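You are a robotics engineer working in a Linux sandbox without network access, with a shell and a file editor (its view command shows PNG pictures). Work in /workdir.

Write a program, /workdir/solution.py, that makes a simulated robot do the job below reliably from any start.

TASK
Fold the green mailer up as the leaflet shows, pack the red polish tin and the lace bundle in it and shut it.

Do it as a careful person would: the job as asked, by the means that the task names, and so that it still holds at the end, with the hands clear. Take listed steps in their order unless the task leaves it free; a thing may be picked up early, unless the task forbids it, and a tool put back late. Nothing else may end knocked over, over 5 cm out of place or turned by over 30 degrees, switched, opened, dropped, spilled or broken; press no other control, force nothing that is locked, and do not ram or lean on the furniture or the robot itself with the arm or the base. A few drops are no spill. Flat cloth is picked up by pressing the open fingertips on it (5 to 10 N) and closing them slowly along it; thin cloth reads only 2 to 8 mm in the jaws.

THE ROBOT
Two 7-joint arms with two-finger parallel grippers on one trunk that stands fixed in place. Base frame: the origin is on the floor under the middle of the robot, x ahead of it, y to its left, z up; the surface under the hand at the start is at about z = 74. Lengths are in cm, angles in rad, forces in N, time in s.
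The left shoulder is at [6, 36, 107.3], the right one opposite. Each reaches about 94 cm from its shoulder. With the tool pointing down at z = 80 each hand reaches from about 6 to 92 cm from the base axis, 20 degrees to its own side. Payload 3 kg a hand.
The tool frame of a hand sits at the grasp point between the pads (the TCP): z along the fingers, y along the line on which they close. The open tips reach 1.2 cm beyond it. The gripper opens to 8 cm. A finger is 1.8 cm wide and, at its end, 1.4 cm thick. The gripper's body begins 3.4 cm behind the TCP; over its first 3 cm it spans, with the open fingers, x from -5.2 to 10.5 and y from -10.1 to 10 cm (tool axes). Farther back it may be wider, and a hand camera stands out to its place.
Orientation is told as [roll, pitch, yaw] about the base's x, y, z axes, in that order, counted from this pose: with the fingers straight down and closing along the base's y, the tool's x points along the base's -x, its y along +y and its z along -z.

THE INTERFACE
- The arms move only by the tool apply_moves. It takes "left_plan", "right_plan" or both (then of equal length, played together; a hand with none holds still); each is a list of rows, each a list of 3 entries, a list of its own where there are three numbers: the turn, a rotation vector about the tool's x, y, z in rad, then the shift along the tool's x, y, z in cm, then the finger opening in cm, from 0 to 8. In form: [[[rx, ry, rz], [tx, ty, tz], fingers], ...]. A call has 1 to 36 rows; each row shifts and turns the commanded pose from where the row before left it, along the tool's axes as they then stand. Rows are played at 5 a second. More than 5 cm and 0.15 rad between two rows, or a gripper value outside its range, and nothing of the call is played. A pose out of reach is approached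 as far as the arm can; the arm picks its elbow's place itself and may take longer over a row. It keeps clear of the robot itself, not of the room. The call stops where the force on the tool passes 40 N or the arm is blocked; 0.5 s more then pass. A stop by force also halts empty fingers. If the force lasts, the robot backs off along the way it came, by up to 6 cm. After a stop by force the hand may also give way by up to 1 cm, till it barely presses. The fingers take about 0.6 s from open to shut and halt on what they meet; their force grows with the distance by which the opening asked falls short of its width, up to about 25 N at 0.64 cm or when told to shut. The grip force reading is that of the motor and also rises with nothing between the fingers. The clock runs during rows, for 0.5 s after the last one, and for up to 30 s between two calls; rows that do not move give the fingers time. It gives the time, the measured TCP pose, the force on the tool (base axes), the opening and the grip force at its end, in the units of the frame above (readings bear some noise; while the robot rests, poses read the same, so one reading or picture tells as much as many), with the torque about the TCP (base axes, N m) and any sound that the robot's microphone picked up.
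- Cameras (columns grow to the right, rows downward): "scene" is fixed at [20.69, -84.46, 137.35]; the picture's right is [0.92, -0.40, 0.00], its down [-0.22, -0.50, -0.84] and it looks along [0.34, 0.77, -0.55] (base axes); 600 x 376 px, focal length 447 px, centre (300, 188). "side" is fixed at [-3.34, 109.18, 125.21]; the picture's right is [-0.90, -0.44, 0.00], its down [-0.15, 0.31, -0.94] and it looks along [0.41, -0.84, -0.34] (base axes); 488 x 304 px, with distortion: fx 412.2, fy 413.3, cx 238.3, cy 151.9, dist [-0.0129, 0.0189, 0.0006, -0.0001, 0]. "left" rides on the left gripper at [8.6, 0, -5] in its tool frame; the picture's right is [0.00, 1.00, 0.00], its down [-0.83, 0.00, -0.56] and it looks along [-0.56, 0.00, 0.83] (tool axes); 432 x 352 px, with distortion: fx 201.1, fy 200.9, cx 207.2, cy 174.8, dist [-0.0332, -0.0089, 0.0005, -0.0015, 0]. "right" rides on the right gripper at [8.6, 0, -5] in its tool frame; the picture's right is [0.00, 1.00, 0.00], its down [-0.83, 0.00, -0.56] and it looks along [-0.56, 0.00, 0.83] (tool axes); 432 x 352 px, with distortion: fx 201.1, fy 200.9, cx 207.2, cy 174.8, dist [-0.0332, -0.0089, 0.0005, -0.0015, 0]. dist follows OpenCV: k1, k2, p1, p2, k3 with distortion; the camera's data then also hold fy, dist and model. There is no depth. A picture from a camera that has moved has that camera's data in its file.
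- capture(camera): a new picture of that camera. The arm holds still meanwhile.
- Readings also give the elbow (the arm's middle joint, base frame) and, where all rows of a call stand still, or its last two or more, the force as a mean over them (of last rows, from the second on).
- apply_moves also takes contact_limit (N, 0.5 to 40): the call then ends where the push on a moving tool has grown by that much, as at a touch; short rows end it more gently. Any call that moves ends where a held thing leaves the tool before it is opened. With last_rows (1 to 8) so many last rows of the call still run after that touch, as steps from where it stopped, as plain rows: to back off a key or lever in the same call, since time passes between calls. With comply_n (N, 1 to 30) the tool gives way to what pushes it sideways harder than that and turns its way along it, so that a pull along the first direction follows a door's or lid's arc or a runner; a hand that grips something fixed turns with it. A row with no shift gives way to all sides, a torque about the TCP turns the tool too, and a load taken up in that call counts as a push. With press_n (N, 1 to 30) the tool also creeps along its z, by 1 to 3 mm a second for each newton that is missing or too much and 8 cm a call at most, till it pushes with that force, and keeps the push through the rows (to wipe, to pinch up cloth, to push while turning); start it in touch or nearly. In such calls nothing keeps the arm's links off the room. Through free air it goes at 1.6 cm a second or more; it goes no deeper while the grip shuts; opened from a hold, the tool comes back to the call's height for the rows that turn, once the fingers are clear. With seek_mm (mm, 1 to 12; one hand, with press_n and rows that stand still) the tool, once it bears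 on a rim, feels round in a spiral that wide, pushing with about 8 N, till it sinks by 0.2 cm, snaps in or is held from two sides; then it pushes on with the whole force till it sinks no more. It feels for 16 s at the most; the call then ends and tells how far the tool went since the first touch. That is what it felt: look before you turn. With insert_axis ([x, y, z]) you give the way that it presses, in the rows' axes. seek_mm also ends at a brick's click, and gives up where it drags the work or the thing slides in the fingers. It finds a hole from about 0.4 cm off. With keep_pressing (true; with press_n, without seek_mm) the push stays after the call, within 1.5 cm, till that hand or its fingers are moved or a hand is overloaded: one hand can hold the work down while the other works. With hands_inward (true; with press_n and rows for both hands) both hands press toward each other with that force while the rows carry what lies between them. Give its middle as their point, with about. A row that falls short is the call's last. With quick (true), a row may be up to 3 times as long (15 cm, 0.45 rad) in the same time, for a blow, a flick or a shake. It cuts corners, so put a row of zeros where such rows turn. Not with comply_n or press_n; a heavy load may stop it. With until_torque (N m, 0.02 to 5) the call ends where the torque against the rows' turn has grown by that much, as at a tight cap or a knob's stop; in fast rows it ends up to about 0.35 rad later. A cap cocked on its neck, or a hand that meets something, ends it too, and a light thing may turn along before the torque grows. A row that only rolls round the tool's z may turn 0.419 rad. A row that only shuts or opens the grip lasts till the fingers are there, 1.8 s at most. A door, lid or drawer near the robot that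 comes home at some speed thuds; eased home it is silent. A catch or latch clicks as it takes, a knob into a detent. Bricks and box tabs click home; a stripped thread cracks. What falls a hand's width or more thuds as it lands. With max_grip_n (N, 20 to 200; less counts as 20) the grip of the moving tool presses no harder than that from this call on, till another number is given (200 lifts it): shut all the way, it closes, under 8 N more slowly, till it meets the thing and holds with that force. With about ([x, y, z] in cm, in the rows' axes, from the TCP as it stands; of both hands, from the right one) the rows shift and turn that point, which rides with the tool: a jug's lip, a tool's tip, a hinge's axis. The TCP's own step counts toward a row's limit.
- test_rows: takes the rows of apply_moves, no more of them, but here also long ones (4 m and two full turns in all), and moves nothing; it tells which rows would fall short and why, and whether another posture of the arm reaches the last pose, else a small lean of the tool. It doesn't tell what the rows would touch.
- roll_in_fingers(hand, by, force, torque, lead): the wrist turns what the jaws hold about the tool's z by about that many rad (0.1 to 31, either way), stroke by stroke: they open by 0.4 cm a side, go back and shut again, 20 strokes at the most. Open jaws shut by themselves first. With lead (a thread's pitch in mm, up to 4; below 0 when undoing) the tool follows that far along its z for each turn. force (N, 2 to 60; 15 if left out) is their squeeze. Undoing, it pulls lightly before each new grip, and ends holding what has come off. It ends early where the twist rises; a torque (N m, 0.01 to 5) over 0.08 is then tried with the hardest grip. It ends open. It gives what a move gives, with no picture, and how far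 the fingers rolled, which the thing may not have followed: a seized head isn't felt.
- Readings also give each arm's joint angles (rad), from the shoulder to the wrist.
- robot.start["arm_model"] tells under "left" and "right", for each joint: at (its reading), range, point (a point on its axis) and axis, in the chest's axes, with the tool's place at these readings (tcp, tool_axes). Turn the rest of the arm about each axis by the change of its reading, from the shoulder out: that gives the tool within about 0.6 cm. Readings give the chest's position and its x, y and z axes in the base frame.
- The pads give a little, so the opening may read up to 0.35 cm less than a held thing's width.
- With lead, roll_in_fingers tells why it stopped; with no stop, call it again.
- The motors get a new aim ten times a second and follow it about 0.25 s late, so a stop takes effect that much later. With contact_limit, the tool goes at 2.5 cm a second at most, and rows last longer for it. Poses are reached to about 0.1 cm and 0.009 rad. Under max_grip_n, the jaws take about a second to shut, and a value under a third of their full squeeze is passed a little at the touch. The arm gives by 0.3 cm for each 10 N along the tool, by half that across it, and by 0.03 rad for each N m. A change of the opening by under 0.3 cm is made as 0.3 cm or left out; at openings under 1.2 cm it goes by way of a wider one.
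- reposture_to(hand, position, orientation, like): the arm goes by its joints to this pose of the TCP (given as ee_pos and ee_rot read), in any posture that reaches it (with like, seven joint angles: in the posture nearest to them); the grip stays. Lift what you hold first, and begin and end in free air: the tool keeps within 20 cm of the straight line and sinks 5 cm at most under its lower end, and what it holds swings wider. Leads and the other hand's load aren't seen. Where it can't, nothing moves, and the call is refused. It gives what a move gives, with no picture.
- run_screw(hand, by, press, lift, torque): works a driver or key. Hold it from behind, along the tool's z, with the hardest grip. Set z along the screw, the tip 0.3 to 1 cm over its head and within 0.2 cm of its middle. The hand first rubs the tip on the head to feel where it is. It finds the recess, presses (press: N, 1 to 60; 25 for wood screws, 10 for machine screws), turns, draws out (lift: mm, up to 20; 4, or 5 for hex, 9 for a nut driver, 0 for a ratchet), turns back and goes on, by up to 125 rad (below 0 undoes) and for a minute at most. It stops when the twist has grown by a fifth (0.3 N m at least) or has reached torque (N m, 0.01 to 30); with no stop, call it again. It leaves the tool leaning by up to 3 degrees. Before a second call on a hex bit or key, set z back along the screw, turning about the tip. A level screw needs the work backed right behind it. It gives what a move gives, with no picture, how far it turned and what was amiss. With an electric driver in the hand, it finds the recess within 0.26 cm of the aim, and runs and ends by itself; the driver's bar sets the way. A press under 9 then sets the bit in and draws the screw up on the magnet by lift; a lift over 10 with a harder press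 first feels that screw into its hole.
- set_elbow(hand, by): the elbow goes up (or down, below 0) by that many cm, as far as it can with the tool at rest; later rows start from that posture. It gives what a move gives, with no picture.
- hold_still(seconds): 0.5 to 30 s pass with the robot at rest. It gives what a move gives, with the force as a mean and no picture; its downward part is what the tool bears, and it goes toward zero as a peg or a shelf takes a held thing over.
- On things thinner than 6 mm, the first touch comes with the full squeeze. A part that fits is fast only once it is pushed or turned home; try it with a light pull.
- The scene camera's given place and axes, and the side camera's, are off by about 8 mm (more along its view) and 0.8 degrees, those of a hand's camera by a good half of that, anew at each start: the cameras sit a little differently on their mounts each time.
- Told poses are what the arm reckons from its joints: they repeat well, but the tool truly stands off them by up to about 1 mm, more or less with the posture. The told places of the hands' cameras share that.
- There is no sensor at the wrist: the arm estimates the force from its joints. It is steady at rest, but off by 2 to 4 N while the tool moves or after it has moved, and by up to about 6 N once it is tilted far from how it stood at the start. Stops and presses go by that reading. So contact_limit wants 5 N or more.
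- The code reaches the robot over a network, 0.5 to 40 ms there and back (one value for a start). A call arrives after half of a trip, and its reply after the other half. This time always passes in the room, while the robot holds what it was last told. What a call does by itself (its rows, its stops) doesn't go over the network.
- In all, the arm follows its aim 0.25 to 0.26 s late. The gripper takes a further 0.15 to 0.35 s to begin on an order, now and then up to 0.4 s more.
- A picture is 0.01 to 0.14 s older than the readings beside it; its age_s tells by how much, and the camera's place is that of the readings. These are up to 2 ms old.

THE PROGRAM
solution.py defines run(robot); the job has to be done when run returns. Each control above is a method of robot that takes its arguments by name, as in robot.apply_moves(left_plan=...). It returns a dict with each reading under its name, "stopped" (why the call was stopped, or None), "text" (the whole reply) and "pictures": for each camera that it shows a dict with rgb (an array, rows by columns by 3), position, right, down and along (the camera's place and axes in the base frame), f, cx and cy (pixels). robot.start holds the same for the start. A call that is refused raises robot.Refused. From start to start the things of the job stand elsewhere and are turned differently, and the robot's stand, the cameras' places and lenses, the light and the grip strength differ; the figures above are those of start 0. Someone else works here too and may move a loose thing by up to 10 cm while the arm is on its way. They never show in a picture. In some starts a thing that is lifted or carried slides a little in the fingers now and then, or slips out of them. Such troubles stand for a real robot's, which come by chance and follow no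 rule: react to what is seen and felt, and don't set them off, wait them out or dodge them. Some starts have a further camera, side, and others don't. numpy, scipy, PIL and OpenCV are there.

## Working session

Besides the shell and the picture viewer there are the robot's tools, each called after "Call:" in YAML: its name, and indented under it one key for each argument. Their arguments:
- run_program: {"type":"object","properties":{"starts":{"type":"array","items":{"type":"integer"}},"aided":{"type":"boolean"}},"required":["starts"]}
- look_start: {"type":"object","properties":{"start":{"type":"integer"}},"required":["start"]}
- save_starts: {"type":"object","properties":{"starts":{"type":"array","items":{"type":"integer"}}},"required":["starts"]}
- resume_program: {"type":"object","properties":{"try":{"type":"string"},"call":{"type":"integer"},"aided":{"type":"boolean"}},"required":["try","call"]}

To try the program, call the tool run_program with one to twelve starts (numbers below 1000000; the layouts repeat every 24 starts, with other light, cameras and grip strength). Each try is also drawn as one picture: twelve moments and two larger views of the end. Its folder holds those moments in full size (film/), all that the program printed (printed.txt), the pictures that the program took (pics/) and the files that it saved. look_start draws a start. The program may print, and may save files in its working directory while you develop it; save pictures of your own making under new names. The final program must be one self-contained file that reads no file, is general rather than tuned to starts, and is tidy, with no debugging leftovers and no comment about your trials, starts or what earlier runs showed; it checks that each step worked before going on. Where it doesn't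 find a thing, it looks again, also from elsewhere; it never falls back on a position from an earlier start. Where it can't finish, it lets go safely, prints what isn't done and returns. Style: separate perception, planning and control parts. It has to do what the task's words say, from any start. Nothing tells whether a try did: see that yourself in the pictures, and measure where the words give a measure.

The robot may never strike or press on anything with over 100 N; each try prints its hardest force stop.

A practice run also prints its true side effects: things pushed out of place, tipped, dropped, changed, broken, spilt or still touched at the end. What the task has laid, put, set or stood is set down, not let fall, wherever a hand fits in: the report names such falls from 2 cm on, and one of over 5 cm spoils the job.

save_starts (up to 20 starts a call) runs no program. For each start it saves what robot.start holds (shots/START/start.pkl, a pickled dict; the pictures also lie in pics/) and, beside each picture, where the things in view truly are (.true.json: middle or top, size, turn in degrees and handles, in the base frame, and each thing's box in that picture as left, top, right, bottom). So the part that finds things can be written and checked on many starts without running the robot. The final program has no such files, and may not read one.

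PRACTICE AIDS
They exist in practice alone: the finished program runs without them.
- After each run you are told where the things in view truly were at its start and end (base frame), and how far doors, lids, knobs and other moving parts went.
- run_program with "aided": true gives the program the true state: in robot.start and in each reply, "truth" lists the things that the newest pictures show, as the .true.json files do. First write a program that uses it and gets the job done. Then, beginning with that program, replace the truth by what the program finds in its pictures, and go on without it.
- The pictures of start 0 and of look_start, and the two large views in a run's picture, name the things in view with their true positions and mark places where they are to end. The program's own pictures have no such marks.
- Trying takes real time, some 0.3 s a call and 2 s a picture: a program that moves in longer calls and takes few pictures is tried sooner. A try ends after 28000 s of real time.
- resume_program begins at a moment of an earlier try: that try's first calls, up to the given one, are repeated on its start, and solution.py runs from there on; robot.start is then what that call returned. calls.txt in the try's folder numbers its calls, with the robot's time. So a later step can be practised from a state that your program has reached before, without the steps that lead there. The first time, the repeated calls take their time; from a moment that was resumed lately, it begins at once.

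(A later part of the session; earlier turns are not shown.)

```bash
cd /workdir && cat src/a_base.py src/c_arm.py src/e_ctl.py src/f_fold.py
```

```text
"""Fold a flat mailer blank into a box, pack a tin and a lace bundle in it and shut it.

Units are cm, N and degrees. The mailer frame has its origin on the table under the middle of
the box's base, X toward the lid, Y to the left of X and Z up.
"""
import re

import cv2
import numpy as np
from scipy.optimize import least_squares
from scipy.spatial.transform import Rotation

LEFT, RIGHT = "left", "right"
OTHER = {LEFT: RIGHT, RIGHT: LEFT}
HAND_ON = {1: LEFT, -1: RIGHT}      # the hand that works on the +Y and on the -Y side
TOOL_DOWN = np.diag([-1.0, 1.0, -1.0])
TIP = 1.2                           # the finger tips lie this far beyond the TCP
TRAVEL = 103.0                      # a hand at this height passes over everything on the table
PARK = {LEFT: (48.0, 42.0, 108.0), RIGHT: (48.0, -30.0, 110.0)}
FINGER = 1.4                        # thickness of a finger at its tip


class Failure(Exception):
    """A step could not be done."""


# =================================================================================== geometry

def sin(deg):
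    return np.sin(np.radians(deg))


def cos(deg):
    return np.cos(np.radians(deg))


def wrap(deg):
    return (deg + 180.0) % 360.0 - 180.0


def spin(axis, deg):
    """Rotation matrix about a unit axis."""
    x, y, z = axis
    k = np.array([[0.0, -z, y], [z, 0.0, -x], [-y, x, 0.0]])
    return np.eye(3) + sin(deg) * k + (1.0 - cos(deg)) * k @ k


def yaw(deg):
    return spin((0, 0, 1), deg)


def rotvec(matrix):
    return Rotation.from_matrix(matrix).as_rotvec()


def down(camera_heading):
    """Tool pointing down, with its camera toward this heading."""
    return yaw(camera_heading - 180.0) @ TOOL_DOWN


def lean(heading, deg):
    """Rotation that tips the top of the tool toward this heading."""
    return spin((-sin(heading), cos(heading), 0.0), deg)


def pad(rot, opening, heading, along=TIP):
    """Tool coordinates of a point on the pad of the finger that lies toward this heading."""
    side = np.sign(rot[:, 1] @ (cos(heading), sin(heading), 0.0))
    return np.array([0.0, side * opening / 2.0, along])


def lowest_tip(rot, opening):
    """Height of the lowest corner of the finger tips over the point midway between them."""
    reach = opening / 2.0 + FINGER
    return -0.88 * abs(rot[2, 0]) - reach * abs(rot[2, 1])


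class Pose:
    """Where a hand is to be: TCP position, tool axes and finger opening."""

    def __init__(self, position, rot, opening):
        self.p, self.rot, self.opening = np.array(position, float), rot, float(opening)

    def shifted(self, shift):
        return Pose(self.p + shift, self.rot, self.opening)

    def raised(self, height):
        return self.shifted((0.0, 0.0, height))

    def backed(self, distance):
        return self.shifted(-distance * self.rot[:, 2])

    def pitched(self, deg):
        """Turned about the closing line, so that the tool leans toward its camera."""
        return Pose(self.p, self.rot @ spin((0, 1, 0), -deg), self.opening)

    def opened(self, opening):
        return Pose(self.p, self.rot, opening)

    def toward(self, other, share):
        turn = Rotation.from_rotvec(rotvec(self.rot.T @ other.rot) * share).as_matrix()
        return Pose(self.p + (other.p - self.p) * share, self.rot @ turn, other.opening)

    def steps_to(self, other, step, turn):
        angle = np.degrees(np.linalg.norm(rotvec(self.rot.T @ other.rot)))
        return int(max(1, np.ceil(max(np.linalg.norm(other.p - self.p) / step, angle / turn) - 1e-6)))


class Frame:
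    """A frame that stands on the table."""

    def __init__(self, origin, heading):
        self.origin, self.heading, self.rot = np.array(origin, float), float(heading), yaw(heading)

    def world(self, points):
        return np.asarray(points, float) @ self.rot.T + self.origin

    def local(self, points):
        return (np.asarray(points, float) - self.origin) @ self.rot

    def pose(self, point, rot, opening, tool_point=(0.0, 0.0, TIP)):
        """The hand pose that puts a point of the tool on a point of this frame."""
        rot = self.rot @ rot
        return Pose(self.world(point) - rot @ np.asarray(tool_point, float), rot, opening)

    def carried(self, pose, goal):
        """A hand pose that moves along when this frame moves to the goal frame."""
        return Pose(goal.world(self.local(pose.p)), goal.rot @ self.rot.T @ pose.rot, pose.opening)

    def toward(self, other, share):
        return Frame(self.origin + (other.origin - self.origin) * share,
                     self.heading + wrap(other.heading - self.heading) * share)


def polar(centre, radius, deg):
    """(outward, up) of a point on a panel that is folded up by deg about a crease at centre."""
    return centre[0] + radius * cos(deg), centre[1] + radius * sin(deg)


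def dense(start, path, step, turn):
    poses = []
    for goal in path:
        n = start.steps_to(goal, step, turn)
        poses += [start.toward(goal, (i + 1) / n) for i in range(n)]
        start = goal
    return poses


# ============================================================================ planning: arms

class Kinematics:
    """One arm, from the model that the robot tells at the start."""

    def __init__(self, start, hand):
        model = start["arm_model"][hand]
        axes, chest = np.array(start["chest axes"]).T, np.array(start["chest position"])
        self.zero, self.limits = np.array(model["at"]), np.array(model["range"])
        self.points = np.array(model["point"]) @ axes.T + chest
        self.axes = np.array(model["axis"]) @ axes.T
        self.axes /= np.linalg.norm(self.axes, axis=1)[:, None]
        self.tcp, self.tool = axes @ model["tcp"] + chest, axes @ np.array(model["tool_axes"]).T
        self.side = 1.0 if hand == LEFT else -1.0

    def forward(self, q):
        rot, shift, points, axes = np.eye(3), np.zeros(3), [], []
        turns = Rotation.from_rotvec(self.axes * (q - self.zero)[:, None]).as_matrix()
        for turn, point, axis in zip(turns, self.points, self.axes):
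            points.append(rot @ point + shift)
            axes.append(rot @ axis)
            shift, rot = shift + rot @ (point - turn @ point), rot @ turn
        return rot @ self.tcp + shift, rot @ self.tool, np.array(points), np.array(axes)

    def solve(self, pose, q, rounds=8, swivel=None):
        """Least joint motion from q to the pose; with swivel, the elbow is drawn that far out."""
        for i in range(rounds):
            p, rot, points, axes = self.forward(q)
            error = np.r_[(pose.p - p) / 30.0, rotvec(pose.rot @ rot.T)]
            steering = swivel is not None and i < rounds - 6
            if np.linalg.norm(error) < 1e-3 and not steering:
                break
            jac = np.vstack([np.cross(axes, p - points).T / 30.0, axes.T])
            inverse = jac.T @ np.linalg.inv(jac @ jac.T + 1e-3 * np.eye(6))
            step = inverse @ error
            if steering:
                step += (np.eye(7) - inverse @ jac)[:, 2] * (swivel - q[2])
            q = np.clip(q + step * min(1.0, 0.5 / (np.abs(step).max() + 1e-9)), *self.limits.T)
        return q, np.linalg.norm(error), points

    def ease(self, q, points):
        """How far a posture is from joint limits, singular wrists and a low or inward elbow."""
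        limit = np.minimum(q - self.limits[:, 0], self.limits[:, 1] - q).min()
        elbow = points[3] - points[0]
        return min(limit + 0.25, 0.8 * q[5], (elbow[2] + 10.0) / 25.0, (self.side * elbow[1] + 25.0) / 25.0)

    def follow(self, q, poses):
        """The worst ease along a path that is tracked from q, and the last posture."""
        worst = 9.0
        for pose in poses:
            q, error, points = self.solve(pose, q)
            worst = min(worst, self.ease(q, points) if error < 4e-3 else -error)
            if worst < 0.0:
                break
        return worst, q

    def posture_for(self, path):
        """The best posture in which to begin a path, with its score (below 0: out of reach)."""
        poses = dense(path[0], path, 8.0, 20.0)
        best = (-9.0, None)
        for swivel in (1.1, 0.7, 0.2):
            for roll, twist in ((-1.0, -2.4), (-1.0, 0.6), (1.0, -0.8)):
                seed = np.array([0.2 - 0.5 * swivel, 0.4 + 0.6 * swivel, swivel, 2.0, roll * swivel, 1.1, twist])
                q, _, _ = self.solve(path[0], seed, 24, swivel)
                score = self.follow(q, poses)[0]
                if score > best[0] + 0.02:
                    best = (score, q)
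            if best[0] > 0.6:
                break
        return best


# ============================================================================ control: hands

class Hands:
    """Moves the two hands through poses in the base frame."""

    STIFFNESS = 28.0    # N for each cm that a hand is sent into what it touches

    def __init__(self, robot):
        self.robot, self.state = robot, robot.start
        self.arm = {hand: Kinematics(robot.start, hand) for hand in OTHER}
        self.aim = {hand: self.measured(hand) for hand in OTHER}
        self.rest_force = {hand: np.zeros(3) for hand in OTHER}

    def measured(self, hand):
        rot = Rotation.from_euler("xyz", self.state[hand + "_ee_rot"]).as_matrix() @ TOOL_DOWN
        return Pose(self.state[hand + "_ee_pos"], rot, np.clip(self.opening(hand), 0.0, 8.0))

    def opening(self, hand):
        return self.state[hand + "_opening"]

    def joints(self, hand):
        return np.array(self.state[hand + "_joint angles"])

    def force(self, hand):
        return np.array(self.state[hand + "_ft_force"]) - self.rest_force[hand]

    def tare(self, hand):
        self.rest_force[hand] = np.array(self.state[hand + "_ft_force"])

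    def play(self, paths, step=3.0, turn=7.0, carrying=False, **options):
        """Plays paths (hand: poses, equally many for both). Tells why it stopped early, if it did."""
        rows = {hand: [] for hand in paths}
        last = {hand: self.aim[hand] for hand in paths}
        for goals in zip(*paths.values()):
            goals = dict(zip(paths, goals))
            n = max(last[hand].steps_to(goals[hand], step, turn) for hand in paths)
            for hand in paths:
                rows[hand] += [last[hand].toward(goals[hand], (i + 1) / n) for i in range(n)]
            last = goals
        while any(rows.values()):
            total = len(next(iter(rows.values())))
            size = -(-total // -(-total // 36))
            plans = {hand + "_plan": [self.row(hand, pose) for pose in rows[hand][:size]] for hand in paths}
            self.state = self.robot.apply_moves(**plans, **options)
            why = self.state["stopped"] or next((key for key in self.state if "out of reach" in key), None)
            if why:
                size = min(size, int(re.search(r"row (\d+)|$", why).group(1) or size))
                for hand in paths:
                    self.aim[hand] = self.measured(hand).opened(rows[hand][size - 1].opening)
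                if carrying or "held thing left" not in why:
                    return why
                for hand in paths:      # a panel that springs off the pads is no reason to stop
                    rows[hand].insert(size, rows[hand][size - 1])
            rows = {hand: poses[size:] for hand, poses in rows.items()}
        return None

    def row(self, hand, pose):
        here, self.aim[hand] = self.aim[hand], pose
        return [rotvec(here.rot.T @ pose.rot).tolist(), (here.rot.T @ (pose.p - here.p)).tolist(), pose.opening]

    def move(self, hand, path, step=3.0, turn=7.0, **options):
        """Like play for one hand, but a stop is a failure."""
        why = self.play({hand: path if isinstance(path, list) else [path]}, step, turn, **options)
        if why:
            raise Failure(f"the {hand} hand was stopped: {why}")

    def grip(self, hand, opening, **options):
        self.move(hand, self.aim[hand].opened(opening), **options)

    def press(self, hand, newtons, travel=1.2):
        """Sends the hand down (or up) until it bears on the work with this force."""
        start = self.aim[hand].p[2]
        for _ in range(8):
            missing = newtons - self.force(hand)[2]
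            room = travel - (start - self.aim[hand].p[2])
            if abs(missing) < 2.5 or room < 0.05:
                break
            self.move(hand, self.aim[hand].raised(-min(room, np.clip(missing / self.STIFFNESS, -0.6, 0.6))), 0.15)
        return self.force(hand)[2] > 0.6 * newtons

    def rise(self, hand, height):
        """Straight up to this height, as far as the arm reaches."""
        if self.aim[hand].p[2] < height - 0.5:
            self.play({hand: [self.aim[hand].raised(height - self.aim[hand].p[2])]}, 4.5)

    def park(self, hand):
        """Takes a hand up and out to its own side."""
        self.rise(hand, TRAVEL)
        here = self.aim[hand]
        self.play({hand: [Pose(PARK[hand], here.rot, here.opening)]}, 4.5)

    def fly(self, hand, path, height=TRAVEL):
        """Goes at this height to over the first pose of a path, in a posture that suits the whole path."""
        arm = self.arm[hand]
        over = path[0].raised(max(0.0, height - path[0].p[2]))
        self.rise(hand, over.p[2])
        direct, _ = arm.follow(self.joints(hand), dense(self.aim[hand], [over] + path, 8.0, 20.0))
        if direct < 0.5:
            parked = Pose(PARK[hand], over.rot, over.opening)
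            score, q = arm.posture_for([parked, over] + path)
            self.trace(hand, score, direct, q)
            if max(score, direct) < 0.0:
                raise Failure(f"the {hand} hand cannot reach its work")
            if score > direct + 0.1 or direct < 0.0:
                self.park(hand)
                angles = Rotation.from_matrix(over.rot @ TOOL_DOWN.T).as_euler("xyz")
                self.state = self.robot.reposture_to(hand=hand, position=parked.p.tolist(),
                                                     orientation=angles.tolist(), like=q.tolist())
                self.aim[hand] = self.measured(hand).opened(self.aim[hand].opening)
        self.move(hand, over, 4.5, 8.0)

    def trace(self, hand, score, direct, q): print('   fly', hand, '%.2f %.2f' % (score, direct), q)



# ======================================================================= planning: the folds

BASE_X, BASE_Y = 5.65, 9.83                  # creases round the base
WALL, ROLL, SIDE_TIP, FLAP_TIP = 6.27, 16.8, 22.8, 28.5
AXIS = 0.15                                  # height of the creases over the table


def base_hold(box, x, y, camera, tilt, opening, height=0.3):
    """Finger tips on the base of the box, the tool leaning toward its camera."""
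    rot = lean(camera, tilt) @ down(camera)
    return box.pose((x, y, height - lowest_tip(rot, opening)), rot, opening)


class Crease:
    """Hand poses for a panel that folds up about a level crease, with the fingers closing across it.

    The panel lies toward heading, the crease is offset from the middle of the base, and the hand
    works at the place along (to the left of heading).
    """

    def __init__(self, box, heading, offset, along, camera):
        self.box, self.heading, self.offset, self.along, self.camera = box, heading, offset, along, camera

    def at(self, out, up, roll, opening=8.0, reach=TIP):
        """The outer pad, at reach along the finger, on a point beyond the crease."""
        rot = lean(self.heading, roll) @ down(self.camera)
        point = yaw(self.heading) @ (self.offset + out, self.along, up)
        return self.box.pose(point, rot, opening, pad(rot, opening, self.heading, reach))

    def pad(self, radius, deg, roll, opening=8.0, reach=TIP):
        return self.at(*polar((0.0, AXIS), radius, deg), roll, opening, reach)

    def pinch(self, radius, deg, opening=0.0):
        """The fingers astride the panel, with the TCP at this radius."""
        return self.pad(radius, deg, 90.0 - deg, 0.0, 0.0).opened(opening)

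    def closing(self, radius, deg):
        """From the outer pad flat on the panel to a pinch."""
        return [self.pad(radius, deg - 2.0, 90.0 - deg, opening, 0.0) for opening in (8, 6.5, 5, 3.5, 2, 1.5, 1.5)
                ] + [self.pinch(radius, deg)] * 3


def tilted(box, pose, heading, offset, deg):
    """A hand pose turned about a line on the table, so that what lies toward heading rises."""
    turn = lean(box.heading + heading, -deg)
    pivot = box.world(yaw(heading) @ (offset, 0.0, 0.0))
    return Pose(pivot + turn @ (pose.p - pivot), turn @ pose.rot, pose.opening)
```

```bash
cd /workdir && cat dev/steps.py dev/dbg.py dev/mk.sh dev/last.sh dev/sd.py dev/geo.py dev/mont.py dev/vis.py dev/off.py; python3 dev/lay.py
```

```text
def make_handle(H,D,s,G,cam=180,x=1):
    M=D.look('start'); me,ot=HAND_ON[s],HAND_ON[-s]
    hold=base_hold(M,x,-3*s,-90*s,15,5.6)
    H.fly(ot,[hold],100); H.move(ot,hold.raised(.7)); H.tare(ot); H.move(ot,hold,.2); H.press(ot,14)
    C=Crease(M,90*s,ROLL,-s*x,cam); grip=C.pinch(4.6,55)
    H.fly(me,[C.at(6.8,1,3),grip,M.carried(grip,G)],100); H.move(me,C.at(6.8,1,3)); H.tare(me); H.move(me,C.at(6.8,-.05,2.6),.25)
    H.move(me,C.at(5.65,-.05,2.6),.2); H.move(me,[C.at(5.6,.6,2.6),C.at(5.45,1.5,2.6)],.4)
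    m=H.measured(me); y=s*M.local(m.p+m.rot@pad(m.rot,8,M.heading+90*s))[1]
    H.move(me,[C.at(6.5,1.5,2.6),C.at(6.5,-.05,2.6)],.5); M2=D.look('down'); print('pad',y,'edge',s*M.local(M2.world((x,s*22.8,0)))[1])
    C.box=M=M2; H.press(ot,20); H.move(me,C.at(5.82,-.05,2.6),.2); D.look('pushed')
    H.move(me,[C.at(5.82-h*h/22,h,2.6+h*3) for h in (.5,1,1.5,2,2.5,3)],.5); D.look('up3')
    H.move(me,[C.at(4.6,3.8,20),C.at(3.8,4.5,28),C.pad(5.7,55,35)],.6); D.look('up')
    H.move(me,C.closing(4.6,55),1); M=D.look('gripped'); grip=H.aim[me]
    H.rise(ot,100)
    H.move(me,[M.carried(grip.raised(.4),M.toward(G,f)) for f in (0,.25,.5,.75,1)],1.5,4); H.move(me,H.aim[me].raised(-.4)); return D.look('dragged')

def front_wall(H,D,s):
    M=D.look(); me,ot=HAND_ON[-s],HAND_ON[s]; grip=H.aim[ot]
    C=Crease(M,180,BASE_X,5.5*s,-90*s); under=lambda g: C.at(4.25,1.6,40,g); out=C.at(7.8,1.6,40)
    H.fly(me,[out,under(8)]+[C.pinch(4.35,t) for t in (55,90,122)],95); H.move(me,out); H.tare(me)
    H.move(ot,tilted(M,grip,180,11.9,8).raised(7),1); D.look('tilted'); print(M.local(D.T['front wall']['centre']))
    H.move(me,under(8),1); low=tilted(M,grip,180,11.9,6).raised(4.2); H.move(ot,low,.7); D.look('propped'); print(M.local(D.T['front wall']['centre']))
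    H.move(me,[under(g) for g in (7,6,5,4,3,2.4,1.8,1.8,1.8)]); D.look('caught'); print(M.local(D.T['front wall']['centre']))
    low=low.opened(6); H.move(ot,[low]*3+[low.backed(5),low.backed(5).shifted(M.rot@(0,8*s,8))],2); D.look('freed'); print(M.local(D.T['front wall']['centre']))
    p=C.pinch(4.35,57).raised(.4); H.move(me,p.opened(1.8),.7); H.move(me,[p]*4); D.look('pinched'); print(M.local(D.T['front wall']['pivot']))
    H.move(me,[C.pinch(4.35,t) for t in (60,68,76,84,90)]); M2=D.look(90);  print(M.local(D.T['front wall']['pivot']))
    H.move(me,[C.pinch(4.2,t) for t in (98,106,114,122)]); D.look(122);  print(M.local(D.T['front wall']['pivot']))
    H.move(me,[C.pinch(4.35,t) for t in (114,106,98,90,82,74,68)]); p=C.pinch(4.35,68,4); H.move(me,[p,p,p,p.backed(5)]); return D.look('front done')

def held(H,me,ot,n,path,step,turn=7):
    for p in path:
        for _ in range(3):
            why=H.play({me:p},step,turn)
            if not why: break
            print('   STOP',why[:90]); H.press(ot,n); p=p[-1:]

def back_wall(H,D):
    M=D.look(); me,ot=LEFT,RIGHT
    rot=lean(0,4)@down(180); hold=M.pose((-.5,-5.3,.3-lowest_tip(rot,5.6)),rot,5.6)
    H.fly(ot,[hold],90); H.move(ot,hold.raised(.7)); H.tare(ot); H.move(ot,hold,.2); H.press(ot,14)
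    C=Crease(M,0,BASE_X,-5,90); L=FLAP_TIP-BASE_X
    stroke=lambda:[C.pad(L-.1,t,22,8,-.3) for t in range(7,68,6)]+[C.pad(L-1.5,t,max(0,90-t)) for t in range(73,140,6)]
    H.fly(me,[C.at(L+.8,1,3)]+stroke(),95); H.move(me,C.at(L+.8,1,3)); H.tare(me); H.move(me,C.at(L+.8,-.05,2.6),.25)
    H.move(me,C.at(L-.35,-.05,2.6),.2); H.move(me,[C.at(L-.4,.6,2.6),C.at(L-.45,1.6,2.6)],.4,3); D.look('lift'); H.press(ot,17)
    held(H,me,ot,17,[[C.pad(L-.4,t,2.6) for t in range(6,46,3)]],1.25); D.look(45)
    H.move(me,[C.pad(L-.3,39,2.6),C.pad(L+1,31,2.6),C.pad(L+2,7,22,8,-.3)],2); M=C.box=D.look('dropped'); st=stroke()
    hold2=base_hold(M,0,-15,-90,18,7)
    H.fly(ot,[hold2],87); H.move(ot,hold2.raised(.7)); H.tare(ot); H.move(ot,hold2,.2); H.press(ot,15)
    for i in range(0,len(st),4): held(H,me,ot,15,[st[i:i+4]],1.5); D.look(7+6*i+18)
    H.move(me,[C.pad(L-1.5,t,max(0,90-t)) for t in range(133,66,-6)]); H.move(me,H.aim[me].backed(5)); D.look('back released'); H.move(ot,H.aim[ot].backed(8)); return D.look('back done')

def ear_path(M,e,s):
    rot=lean(90*s,56)@down(-90*s); gs=(8,8,8,6,4,3) if e>0 else (2,)*6
    pts=((9.5,15.8,6.8),(9.5,13.3,3.4),(4.6,13.2,3.3),(3,12.2,3.3),(1.9,10.6,3.5),(1.5,8.4,3.6))
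    P=[M.pose((e*x,s*y,z),rot,g,pad(rot,1,90-90*e)*(1,g,1)) for (x,y,z),g in zip(pts,gs)]
    return P

def hold_base(H,M,ot,x,y,n=14,g=6,h=TRAVEL):
    hold=base_hold(M,x,y,180,0 if x<-1 else -4,g)
    H.fly(ot,[hold],h); H.move(ot,hold.raised(.7)); H.tare(ot); H.move(ot,hold,.2); H.press(ot,n)

def ears(H,D,s):
    M=D.look('ears',('scene','left','right')); me,ot=HAND_ON[s],HAND_ON[-s]
    H.park(me); hold_base(H,M,ot,-2,-4.5*s)
    for e in (1,-1):
        P=ear_path(M,e,s)
        if e>0: H.fly(me,P+ear_path(M,-1,s)); H.tare(me)
        H.move(me,P[:2],2)
        for p in P[2:]: held(H,me,ot,14,[[p]],.8); D.look(e,('scene',me))
        H.move(me,P[-1].backed(7).raised(2),2); D.look('free',('scene',me))
        if e>0: H.move(me,ear_path(M,-1,s)[0].raised(1))
    H.rise(ot,92)


class Side(Crease):
    def __init__(s,M,side,x,cam): Crease.__init__(s,M,90*side,BASE_Y,-side*x,cam)
    def inner(s,a,d,g=0):
        p=polar(polar(polar((0,AXIS),6.29,a),.68,a+d/2),4.6,a+d); return s.at(*p,90-a-d,0,0).opened(g)
    def hook(s,a,d,g):
        p=polar(polar(polar((0,AXIS),6.29,a),.68,a+d/2),4.6,a+d-2); return s.at(*p,90-a-d,g,0)
    def near(s,out,up,g,roll=0):
        """inner pad tip on the point"""
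        return s.at(out+g*cos(roll),up-g*sin(roll),roll,g)

def front_hold(M,s,y=6,pitch=10): 
    C=Crease(M,180,BASE_X,y*s,-90*s); return lambda t,g=0: C.pinch(4.35,t,g).pitched(pitch)

def take_front(H,D,s,y=6,pitch=10):
    M=D.look('take',('scene','left','right')); ot=HAND_ON[-s]; F=front_hold(M,s,y,pitch)
    H.fly(ot,[F(60,4).backed(5),F(60),F(90)]); H.move(ot,F(60,4).backed(5)); H.tare(ot); H.move(ot,F(60,4),1.5); H.move(ot,[F(60,1.5)]*3+[F(60)]*4); D.look('front held'); return M,F

def raise_side(H,D,M,F,s,end,tilt=7,x=0,cam=180):
    me,ot=HAND_ON[s],HAND_ON[-s]; C=Side(M,s,x,cam)
    hook=[C.pad(r,t,38) for r,t in ((11,14),(10.8,22),(10.6,30),(10.4,38))]; up=[C.inner(a,d) for a,d in ((38,18),(50,14),(62,10),(74,6),(86,0),(98,-8),(110,-16)) if a<end]+[C.inner(end,min(0,(90-end)*.8))]
    H.fly(me,[C.at(15,1.6,38)]+hook+up); H.move(me,C.at(15,1.6,38)); H.tare(me)
    if tilt: H.move(ot,tilted(M,F(60),90*s,-BASE_Y,tilt),1,3); D.look('tilted')
    H.move(me,C.at(11,1.6,38),1)
    if tilt: H.move(ot,F(60),1,3); D.look('propped')
    H.move(me,hook,1); D.look('hooked')
    H.move(me,[C.hook(38,18,g) for g in (8,6.5,5,3.5,2,1.5,1.5)]+[C.inner(38,18)]*3,1); D.look('pinched')
    for p in up[1:]: H.move(me,p,.8,5); D.look('raise',('scene',))
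    return C

def lid_hold(M,s):
    """pinch on the lid's upper corner on side s"""
    C=Crease(M,0,BASE_X,7.9*s,-90*s)
    return lambda t,l,g=0: C.at(*polar(polar((0,AXIS),6.3,t),10.1,t+l),90-t-l,0,0).opened(g).pitched(-45)

def roller(M,s):
    def P(x,y,z,roll,psi=0,g=8):
        rot=yaw(-psi*s)@lean(180,roll)@down(90*s)
        return M.pose((x,y*s,z),rot,g,pad(rot,g,-psi*s))
    return P
ROLL1=((-3,19,9.5,25),(-3,9.5,9.5,25),(-3,6.8,8.8,25),(-3,5.4,7.5,25),(1.45,5.4,7.5,25),(1.6,5.4,5.6,22),(1.7,5.9,4.4,20),(1.7,7.0,4.4,20),(1.7,7.6,4.4,20))

def presser(M,y):
    """closed finger ends on the back wall/lid at radius r, angle t"""
    def P(r,t,g=0):
        roll=np.clip(160-t,0,42); rot=lean(0,roll)@down(90); o,z=polar((0,AXIS),r,t)
        return M.pose((BASE_X+o+.15*sin(t),y,z-.15*cos(t)),rot,g,pad(rot,g+2.8,180))
    return P

def back_wall(H,D,top=163):
    M=D.look(); me,ot=LEFT,RIGHT
    hold_base(H,M,ot,-2,-5.3,g=5.6,h=90)
    C=Crease(M,0,BASE_X,-5,90); L=FLAP_TIP-BASE_X
    H.fly(me,[C.at(L+.8,1,3),C.pad(L,85,5)],95); H.move(me,C.at(L+.8,1,3)); H.tare(me); H.move(me,C.at(L+.8,-.05,2.6),.25)
    H.move(me,C.at(L-.35,-.05,2.6),.2); H.move(me,[C.at(L-.4,.6,2.6),C.at(L-.45,1.6,2.6)],.4,3); D.look('lift'); H.press(ot,17)
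    held(H,me,ot,17,[[C.pad(L-.4,t,2.6) for t in range(6,46,3)]],1.25); D.look(45)
    H.move(me,[C.pad(L-.3,39,2.6),C.pad(L+1,31,2.6),C.pad(L+2,7,22,8,-.3)],2); M=C.box=D.look('dropped')
    st=[C.pad(L-.1,t,22,8,-.3) for t in range(7,68,6)]+[C.pad(L-1.5,t,max(0,90-t)) for t in range(73,122,6)]
    hold=base_hold(M,0,-18.6,-90,15,7)
    H.fly(ot,[hold],88); H.move(ot,hold.raised(.7)); H.tare(ot); H.move(ot,hold,.2); H.press(ot,16)
    for i in range(0,len(st),5): held(H,me,ot,16,[st[i:i+5]],1.5); D.look(7+6*i+24)
    H.move(me,[C.pad(L-1.5,t,max(0,90-t)) for t in range(115,62,-6)]+[C.pad(L+1.5,66,25),C.pad(L+1.5,66,25).opened(0)]); M=D.look('free')
    P=presser(M,-3); t0=D.a['bw']+D.a['lid']*.7-8
    H.move(me,[P(L+2,t0),P(L-1.5,t0)]); D.look('under')
    held(H,me,ot,16,[[P(L-1.8,t) for t in list(np.arange(t0,130,6))+[132]]],2); D.look(132)
    H.move(me,[P(r,132) for r in (17,12,8,5.2)],1.2); D.look('slid')
    for t in range(137,top+10,5):
        why=H.play({me:[P(5.2,t)]},.25); D.look(t)
        if why or D.a['bw']>top: print(why); break
    H.move(me,[P(5.2,t) for t in range(t,125,-8)],.7); p=H.aim[me]; H.move(me,[p.shifted(M.rot@(3,0,1)),p.shifted(M.rot@(10,0,3))],1.5); D.look('released',('scene','left','right'))
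    H.move(ot,H.aim[ot].backed(8)); return D.look('back done')

# ---- dev only
import builtins, traceback
np.set_printoptions(precision=2, suppress=True, linewidth=170)
_log=open('log.txt','w')
def print(*a): builtins.print(*a,file=_log,flush=True)
_P={'front wall':(None,(-5.65,0),(0,1),(-8.77,0)),'back wall':(None,(5.65,0),(0,-1),(8.8,0)),
 'lid':('back wall',(11.95,0),(0,-1),(17.45,0)),'tuck flap':('lid',(22.92,0),(0,-1),(25.72,0))}
for _n,_s in (('left',1),('right',-1)):
    _P.update({_n+' front ear':('front wall',(-8.87,9.49*_s),(_s,0),(-8.66,12*_s)),_n+' back ear':('back wall',(8.87,9.49*_s),(_s,0),(8.66,12*_s)),
      _n+' outer wall':(None,(0,9.83*_s),(_s,0),(0,12.98*_s)),_n+' wall top':(_n+' outer wall',(0,16.12*_s),(_s,0),(0,16.48*_s)),
      _n+' inner wall':(_n+' wall top',(0,16.8*_s),(_s,0),(0,19.915*_s)),_n+' lid wing':('lid',(17.26,8.72*_s),(_s,0),(17.48,11.03*_s))})
def _ab(k): return ''.join(w[0] for w in k.split()) if ' ' in k else k
class Dbg:
    """truth helper"""
    def __init__(s,H): s.H=H; s.T={}; s.a={}; s.M=None
    def look(s,tag=None,cams=('scene',)):
        fresh={}
        for c in cams:
            try: rep=s.H.robot.capture(camera=c)
            except s.H.robot.Refused: continue
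            for t in rep.get('truth') or []: fresh[t['name'].replace('green mailer ','')]=t
        s.T.update(fresh); a={_ab(k):t['now'] for k,t in fresh.items() if 'now' in t}; s.a.update(a)
        m=fresh.get('green mailer')
        if m:
            th=[]
            for k,t in fresh.items():
                if k in('front wall','back wall','lid','tuck flap'): th.append(np.degrees(np.arctan2(t['axis'][1],t['axis'][0]))-(90 if k=='front wall' else -90))
            s.M=Frame((*m['centre'][:2],74.),m['yaw']+90)
            A=[(0,0)];B=[m['centre'][:2]]
            for k in('front wall','back wall','left outer wall','right outer wall'):
                if k in fresh: A.append(_P[k][1]); B.append(fresh[k]['pivot'][:2])
            if len(A)>2 and m['tilt']<2:
                A=np.array(A);B=np.array(B); x=A-A.mean(0); c=B-B.mean(0)
                th=np.degrees(np.arctan2((x[:,0]*c[:,1]-x[:,1]*c[:,0]).sum(),(x*c).sum())); th=s.M.heading+np.clip(wrap(th-s.M.heading),-.5,.5)
                s.M=Frame((*(B.mean(0)-yaw(th)[:2,:2]@A.mean(0)),74.),th)
        if tag is not None:
            print(tag,'|',' '.join('%s=%.0f'%(k,v) for k,v in sorted(a.items()) if abs(v)>1.6),'|',('%.1f %.1f z%.1f yaw%.0f tilt%d'%(*m['centre'],m['yaw']+90,m['tilt'])) if m else '?','|',
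              *['%s%s/%.2f'%(h[0].upper(),(s.M.rot.T@s.H.force(h)).round().astype(int),s.H.opening(h)) for h in OTHER],'t%.0f'%s.H.state['time_s'])
            builtins.print(repr(dict(tag=str(tag),a=s.a,o=s.M.origin.tolist(),yaw=s.M.heading,**{h:(s.H.measured(h).p.tolist(),s.H.measured(h).rot.tolist(),s.H.opening(h)) for h in OTHER})),file=open('states.txt','a'))
        return s.M
def guarded(f):
    def run(robot):
        try: f(robot)
        except Exception: print(traceback.format_exc()[-700:])
    return run
def resumed(robot,**openings):
    H=Hands(robot)
    for h,g in openings.items(): H.aim[h]=H.aim[h].opened(g)
    return H,Dbg(H)
#!/bin/bash
# solution.py = src parts + debug helpers + test read from stdin
cd /workdir; cat src/*.py dev/dbg.py dev/steps.py - > solution.py; python3 -m py_compile solution.py
#!/bin/bash
for d in $(ls -d /workdir/runs/* | tail -${1:-1}); do echo $d calls $(tail -1 $d/calls.txt | cut -d' ' -f1); tail -5 $d/printed.txt; f=$(find $d -name log.txt); [ -n "$f" ] && cat $f; done
exec(open('/workdir/dev/off.py').read())
sys.path.insert(0,'/workdir/dev'); import geo
from functools import lru_cache
from scipy.spatial import ConvexHull
import itertools
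O=Frame((0,0,0),0)
@lru_cache(None)
def hulls(g): return {n:np.unique(ConvexHull(V).equations.round(4),axis=0) for n,V in geo.hand(np.zeros(3),np.eye(3),g).items()}
@lru_cache(None)
def hpts(g):
    out=[]
    for n,V in geo.hand(np.zeros(3),np.eye(3),g).items():
        for a,b in itertools.combinations(V,2):
            if n in('l6','l7') and np.linalg.norm((a-b)[:2])>3: continue
            out+=[a+(b-a)*t for t in np.linspace(0,1,int(np.linalg.norm(a-b)/1.5)+2)]
    return np.unique(np.array(out).round(1),axis=0)
def hand_pts(p): return hpts(round(p.opening*2)/2)@p.rot.T+p.p
@lru_cache(None)
def ppts(n):
    V=np.array(geo.P[n][3],float); out=[]
    for a,b in zip(V,np.roll(V,1,0)): out+=[a+(b-a)*t for t in np.linspace(0,1,int(np.linalg.norm(a-b)/.5)+2)]
    g=np.array([(x,y) for x in np.arange(V[:,0].min(),V[:,0].max(),1) for y in np.arange(V[:,1].min(),V[:,1].max(),1)])
    E=ConvexHull(V).equations; g=g[(g@E[:,:2].T+E[:,2]).max(1)<0]
    P=np.vstack([out,g]); return np.c_[P,np.full(len(P),.15)]
def card(a,skip=()): return {n:geo.put(n,ppts(n),a) for n in geo.P if n not in skip}
def gaps(p,S,parts=None):
    """{(part,name):gap}"""
    out={}; names=list(S); P=(np.vstack([S[n] for n in names])-p.p)@p.rot; cut=np.cumsum([0]+[len(S[n]) for n in names])[:-1]
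    for h,E in hulls(round(p.opening*2)/2).items():
        if parts and h not in parts: continue
        d=np.minimum.reduceat((P@E[:,:3].T+E[:,3]).max(1),cut)
        for n,v in zip(names,d): out[h,n]=v-.15
    for h,V in geo.hand(p.p,p.rot,p.opening).items():
        if not parts or h in parts: out[h,'table']=V[:,2].min()
    return out
def say(G,lim=1.): return ' '.join('%s/%s:%.1f'%(*k,v) for k,v in sorted(G.items(),key=lambda x:x[1]) if v<lim)
def scene(a,*poses):
    S=geo.mailer(a)
    for t,p in zip('LR',poses): S.update(geo.hand(p.p,p.rot,p.opening,t))
    return S
import numpy as np, cv2
from scipy.spatial import ConvexHull
from scipy.spatial.transform import Rotation as Rot
R0=np.diag([-1.,1.,-1.])
def Rv(v,d): return Rot.from_rotvec(np.radians(d)*np.array(v,float)).as_matrix()
Rx=lambda d:Rv((1,0,0),d); Ry=lambda d:Rv((0,1,0),d); Rz=lambda d:Rv((0,0,1),d)
rect=lambda a,b,c,d:[(a,c),(b,c),(b,d),(a,d)]
P={'base':(None,(0,0),(0,1),rect(-5.65,5.65,-9.83,9.83)),'fw':(None,(-5.65,0),(0,1),rect(-11.9,-5.65,-9.49,9.49)),'bw':(None,(5.65,0),(0,-1),rect(5.65,11.95,-9.49,9.49)),
 'lid':('bw',(11.95,0),(0,-1),rect(11.95,22.92,-8.72,8.72)),'tf':('lid',(22.92,0),(0,-1),[(22.92,-8.4),(27.5,-8.4),(28.5,-7),(28.5,7),(27.5,8.4),(22.92,8.4)])}
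EAR=[(0,.3),(4.6,.3),(5,.7),(5,4.7),(2.6,6),(0,6.05)]
for n,s in (('l',1),('r',-1)):
    P[n+'fe']=('fw',(0,9.49*s),(s,0),[(-5.65-h,s*(9.49+a)) for a,h in EAR]); P[n+'be']=('bw',(0,9.49*s),(s,0),[(5.65+h,s*(9.49+a)) for a,h in EAR])
    P[n+'ow']=(None,(0,9.83*s),(s,0),rect(-5.55,5.55,9.83*s,16.12*s)); P[n+'wt']=(n+'ow',(0,16.12*s),(s,0),rect(-5.2,5.2,16.12*s,16.8*s))
    P[n+'iw']=(n+'wt',(0,16.8*s),(s,0),[(-5.2,16.8*s),(5.2,16.8*s),(5,22.8*s),(-5,22.8*s)])
    P[n+'lw']=('lid',(0,8.72*s),(s,0),[(x,y*s) for x,y in [(12.3,8.72),(12.7,10.2),(13.6,11.6),(15.2,13),(17.2,14.05),(20.6,14.05),(22.3,8.72)]])
def put(n,V,a):
    V=np.array(V,float)
    while n and n!='base':
        par,pv,ax,_=P[n]; pv=np.array([*pv,.15]); V=pv+(V-pv)@Rv((*ax,0),a.get(n,0)).T; n=par
    return V
def mailer(a): return {n:put(n,[(x,y,z) for x,y in P[n][3] for z in (0,.3)],a) for n in P}
def box(x,y,z): return [(a,b,c) for a in x for b in y for c in z]
def hand(p,R,g,tag=''):
    S={}
    for n,s in (('f+',1),('f-',-1)):
        S[n]=[(x,s*(g/2+y),z) for x in (-.88,.88) for y,z in ((0,1.2),(1.4,1.2),(2.6,-2.2),(2.6,-3.4),(0,-3.4))]
    S['body']=box((-2.2,2.2),(-10.2,10.2),(-3.4,))+box((-3.2,3.2),(-10.2,10.2),(-7,-10.5))
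    S['blk']=box((-5.2,0),(-1.6,1.6),(-4.3,-7.8)); S['cam']=box((8.1,10.5),(-1.3,1.3),(-3.8,-6.6)); S['brk']=box((2,9),(-1,1),(-6.5,-7.5))
    S['l7']=[(4.6*np.cos(t),4.6*np.sin(t),z) for t in np.arange(12)*np.pi/6 for z in (-10.5,-17)]
    S['l6']=[(5.5*np.cos(t),5.5*np.sin(t),z) for t in np.arange(12)*np.pi/6 for z in (-17,-28)]
    return {tag+n:np.array(V,float)@R.T+p for n,V in S.items()}
def dist(A,B):
    """separating-axis gap (negative: overlap)"""
    ha,hb=ConvexHull(A,qhull_options='QJ'),ConvexHull(B,qhull_options='QJ')
    def dirs(h,V):
        e=np.vstack([V[h.simplices[:,i]]-V[h.simplices[:,i-1]] for i in range(3)]); e/=np.linalg.norm(e,axis=1)[:,None]+1e-9
        e*=np.sign(e@[.61,.53,.59])[:,None]; return np.unique(e.round(2),axis=0)
    c=np.cross(dirs(ha,A)[:,None],dirs(hb,B)[None]).reshape(-1,3); N=np.vstack([ha.equations[:,:3],hb.equations[:,:3],c]); l=np.linalg.norm(N,axis=1); N=N[l>.05]/l[l>.05,None]
    a,b=A@N.T,B@N.T; return np.maximum(a.min(0)-b.max(0),b.min(0)-a.max(0)).max()
def near(H,S,lim=1.,table=True):
    out=[]
    for h,A in H.items():
        if table and A[:,2].min()<lim: out.append((h,'table',round(A[:,2].min(),1)))
        for n,B in S.items():
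            if max((A.min(0)-B.max(0)).max(),(B.min(0)-A.max(0)).max())<lim:
                d=dist(A,B)
                if d<lim: out.append((h,n,round(d,1)))
    return ' '.join('%s/%s:%.1f'%o for o in out)
def render(S,az,el,c=(0,0,8),w=50,n=360):
    d=-np.array([np.cos(np.radians(el))*np.cos(np.radians(az)),np.cos(np.radians(el))*np.sin(np.radians(az)),np.sin(np.radians(el))])
    r=np.array([-np.sin(np.radians(az)),np.cos(np.radians(az)),0]); u=np.cross(-d,r); m=int(n*.8)
    X,Y=np.meshgrid((np.arange(n)-n/2)*w/n,-(np.arange(m)-m/2)*w/n); O=np.array(c)+X[...,None]*r+Y[...,None]*u
    Z=np.full((m,n),1e9); I=np.full((m,n,3),235.); ID=np.zeros((m,n),int)
    for k,(name,V) in enumerate(S.items()):
        E=np.unique(ConvexHull(V).equations.round(4),axis=0); q=E[:,:3]@d; q=np.where(abs(q)<1e-6,1e-6,q); T=-(O@E[:,:3].T+E[:,3])/q
        t0=np.where(q<0,T,-1e9); f=t0.argmax(-1); t0=t0.max(-1); t1=np.where(q>0,T,1e9).min(-1); hit=(t0<t1)&(t0<Z)
        col=(70,170,90) if name in P else (90,120,230) if name[0]=='L' else (230,110,90)
        sh=.55+.45*np.abs(E[:,:3]@(.5*u+.3*r-.8*d)); Z[hit]=t0[hit]; I[hit]=sh[f[hit]][:,None]*col; ID[hit]=k*99+f[hit]+1
    I[1:][ID[1:]!=ID[:-1]]*=.6; I[:,1:][ID[:,1:]!=ID[:,:-1]]*=.6
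    return I.astype(np.uint8)
def show(scenes,views=((180,0),(90,0),(180,90),(215,30)),f='tmp/a.png',**k):
    cv2.imwrite(f,np.vstack([np.hstack([render(S,*v,**k) for v in views]) for S in scenes])[...,::-1])
def at(p,R,g,off=(0,0,1.2)): return (np.array(p,float)-R@np.array(off,float),R,g)
import sys,glob,cv2,numpy as np
# usage: mont.py run pattern... -> tmp/a.png ; patterns are pic names (prefix)
d=sorted(glob.glob('/workdir/runs/%s*'%sys.argv[1]))[-1]; fs=[f for p in sys.argv[2:] for f in sorted(glob.glob(d+'/pics/'+p+'*.png')+glob.glob(d+'/film/'+p+'*.png'))]
ims=[]
for f in fs:
    im=cv2.imread(f); im=cv2.resize(im,(int(im.shape[1]*300/im.shape[0]),300)); im=(255*(im/255.)**.75).astype(np.uint8); cv2.putText(im,f.split('/')[-1][:-4],(3,14),0,.5,(0,255,255)); ims.append(im)
rows=[];cur=[]
for im in ims:
    if sum(i.shape[1] for i in cur)+im.shape[1]>1480: rows.append(cur);cur=[]
    cur.append(im)
rows.append(cur); rows=[np.hstack(r) for r in rows]; W=max(r.shape[1] for r in rows)
cv2.imwrite('/workdir/tmp/a.png',np.vstack([np.pad(r,((0,0),(0,W-r.shape[1]),(0,0))) for r in rows]))
import cv2,numpy as np,json,glob,os,sys
def load(path):
    d=json.load(open(path.replace('.png','.json'))); d['rgb']=cv2.imread(path)[...,::-1].copy()
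    for k in ('position','right','down','along'): d[k]=np.array(d[k])
    return d
def project(c,P):
    d=P-c['position']; z=d@c['along']; x=d@c['right']/z; y=d@c['down']/z
    if 'dist' in c:
        k1,k2,p1,p2,k3=c['dist']; r=x*x+y*y; s=1+k1*r+k2*r*r+k3*r**3
        bad=r>2.5
        x,y=x*s+2*p1*x*y+p2*(r+2*x*x),y*s+p1*(r+2*y*y)+2*p2*x*y
        x=np.where(bad,99,x)
    x=np.where(z>0,x,99)
    return np.stack([c['cx']+c['f']*x,c['cy']+c.get('fy',c['f'])*y],-1)
def ortho(c,org,ang,xr,yr,res,z):
    X,Y=np.meshgrid(np.arange(*xr,res),np.arange(yr[1],yr[0],-res))
    a=np.radians(ang); P=np.stack([org[0]+X*np.cos(a)-Y*np.sin(a),org[1]+X*np.sin(a)+Y*np.cos(a),X*0+z],-1)
    uv=project(c,P).astype(np.float32)
    return cv2.remap(c['rgb'],uv[...,0],uv[...,1],cv2.INTER_CUBIC)
import pickle,sys,glob
for _f in sorted(glob.glob('/workdir/src/*.py')): exec(open(_f).read())
np.set_printoptions(precision=2,suppress=True,linewidth=160)
st=pickle.load(open('/workdir/shots/13/start.pkl','rb'))
K={h:Kinematics(st,h) for h in OTHER}
def score(h,path): s,q=K[h].posture_for(path); return round(float(s),2)
0 [45.2, 10.8] 18 tin [51.6, 37.5] lace [63.2, -5.1] -134.0 []
1 [36.1, 15.2] -11 tin [46.0, 44.6] lace [31.0, -27.7] -114.0 []
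2 [37.9, -9.0] 20 tin [40.4, 20.0] lace [43.0, -40.1] -10.0 [('leaflet', [72.3, -36.6, 87.3], [42.0, 19.3, 26.5], -109.0)]
3 [48.9, 0.7] -15 tin [37.0, 31.4] lace [39.7, -38.5] 166.0 [('leaflet', [76.3, -37.6, 87.3], [42.0, 19.3, 26.5], -89.0)]
4 [58.8, 7.1] 21 tin [69.5, 38.4] lace [57.2, -29.5] -106.0 [('leaflet', [93.4, -29.8, 87.3], [42.0, 19.3, 26.5], -100.0)]
5 [41.1, -2.9] -26 tin [60.8, 14.4] lace [43.9, -31.8] 168.0 []
6 [60.2, 6.4] -17 tin [39.2, 31.8] lace [63.4, -25.1] -164.0 []
7 [51.4, -6.1] -16 tin [32.7, 30.9] lace [31.3, -23.5] -19.0 [('leaflet', [72.3, -48.1, 87.3], [42.0, 19.3, 26.5], -106.0)]
8 [36.2, 13.1] 1 tin [54.9, 34.0] lace [46.4, -27.3] -149.0 [('leaflet', [72.3, -35.2, 87.3], [42.0, 19.3, 26.5], -88.0)]
9 [56.8, -2.3] -71 tin [35.7, 28.0] lace [46.5, -35.4] -51.0 []
10 [41.2, -2.3] 7 tin [48.1, 31.0] lace [47.3, -33.5] 84.0 [('leaflet', [69.8, -42.1, 87.3], [42.0, 19.3, 26.5], -92.0)]
11 [62.7, 10.0] -95 tin [46.9, 38.6] lace [63.5, -34.2] 172.0 [('leaflet', [86.5, -22.2, 87.3], [42.0, 19.3, 26.5], -96.0)]
12 [40.9, -5.8] -33 tin [49.5, 28.5] lace [40.7, -33.5] 159.0 []
13 [51.3, 9.3] 7 tin [58.0, 37.8] lace [46.5, -24.9] -71.0 [('leaflet', [84.8, -32.5, 87.3], [42.0, 19.3, 26.5], -77.0)]
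14 [51.5, 13.9] -18 tin [43.6, 38.0] lace [58.6, -27.9] -2.0 []
15 [60.6, -3.2] 42 tin [54.9, 27.0] lace [55.6, -26.7] -2.0 [('leaflet', [87.8, -40.8, 87.3], [42.0, 19.3, 26.5], -94.0)]
16 [44.8, 4.0] -15 tin [38.6, 31.1] lace [30.0, -27.7] -136.0 [('leaflet', [65.7, -38.3, 87.3], [42.0, 19.3, 26.5], -72.0)]
17 [58.5, 4.9] 66 tin [36.1, 23.4] lace [62.3, -19.7] -25.0 [('leaflet', [80.7, -39.3, 87.3], [42.0, 19.3, 26.5], -86.0)]
18 [43.8, -13.4] -8 tin [66.3, 5.8] lace [37.0, -40.6] 150.0 []
19 [45.0, -11.1] 121 tin [44.2, 27.6] lace [53.5, -33.6] -28.0 [('leaflet', [79.2, -45.0, 87.3], [42.0, 19.3, 26.5], -108.0)]
20 [52.4, -9.2] 119 tin [65.8, 25.8] lace [55.7, -30.8] 176.0 []
21 [55.3, 9.7] 153 tin [62.4, 41.3] lace [36.3, -34.9] 18.0 [('leaflet', [74.1, -35.2, 87.3], [42.0, 19.3, 26.5], -81.0)]
22 [54.4, 1.3] 7 tin [65.2, 25.1] lace [53.3, -37.0] -75.0 []
23 [45.3, 2.1] 115 tin [38.9, 41.0] lace [40.7, -28.3] -73.0 []
```

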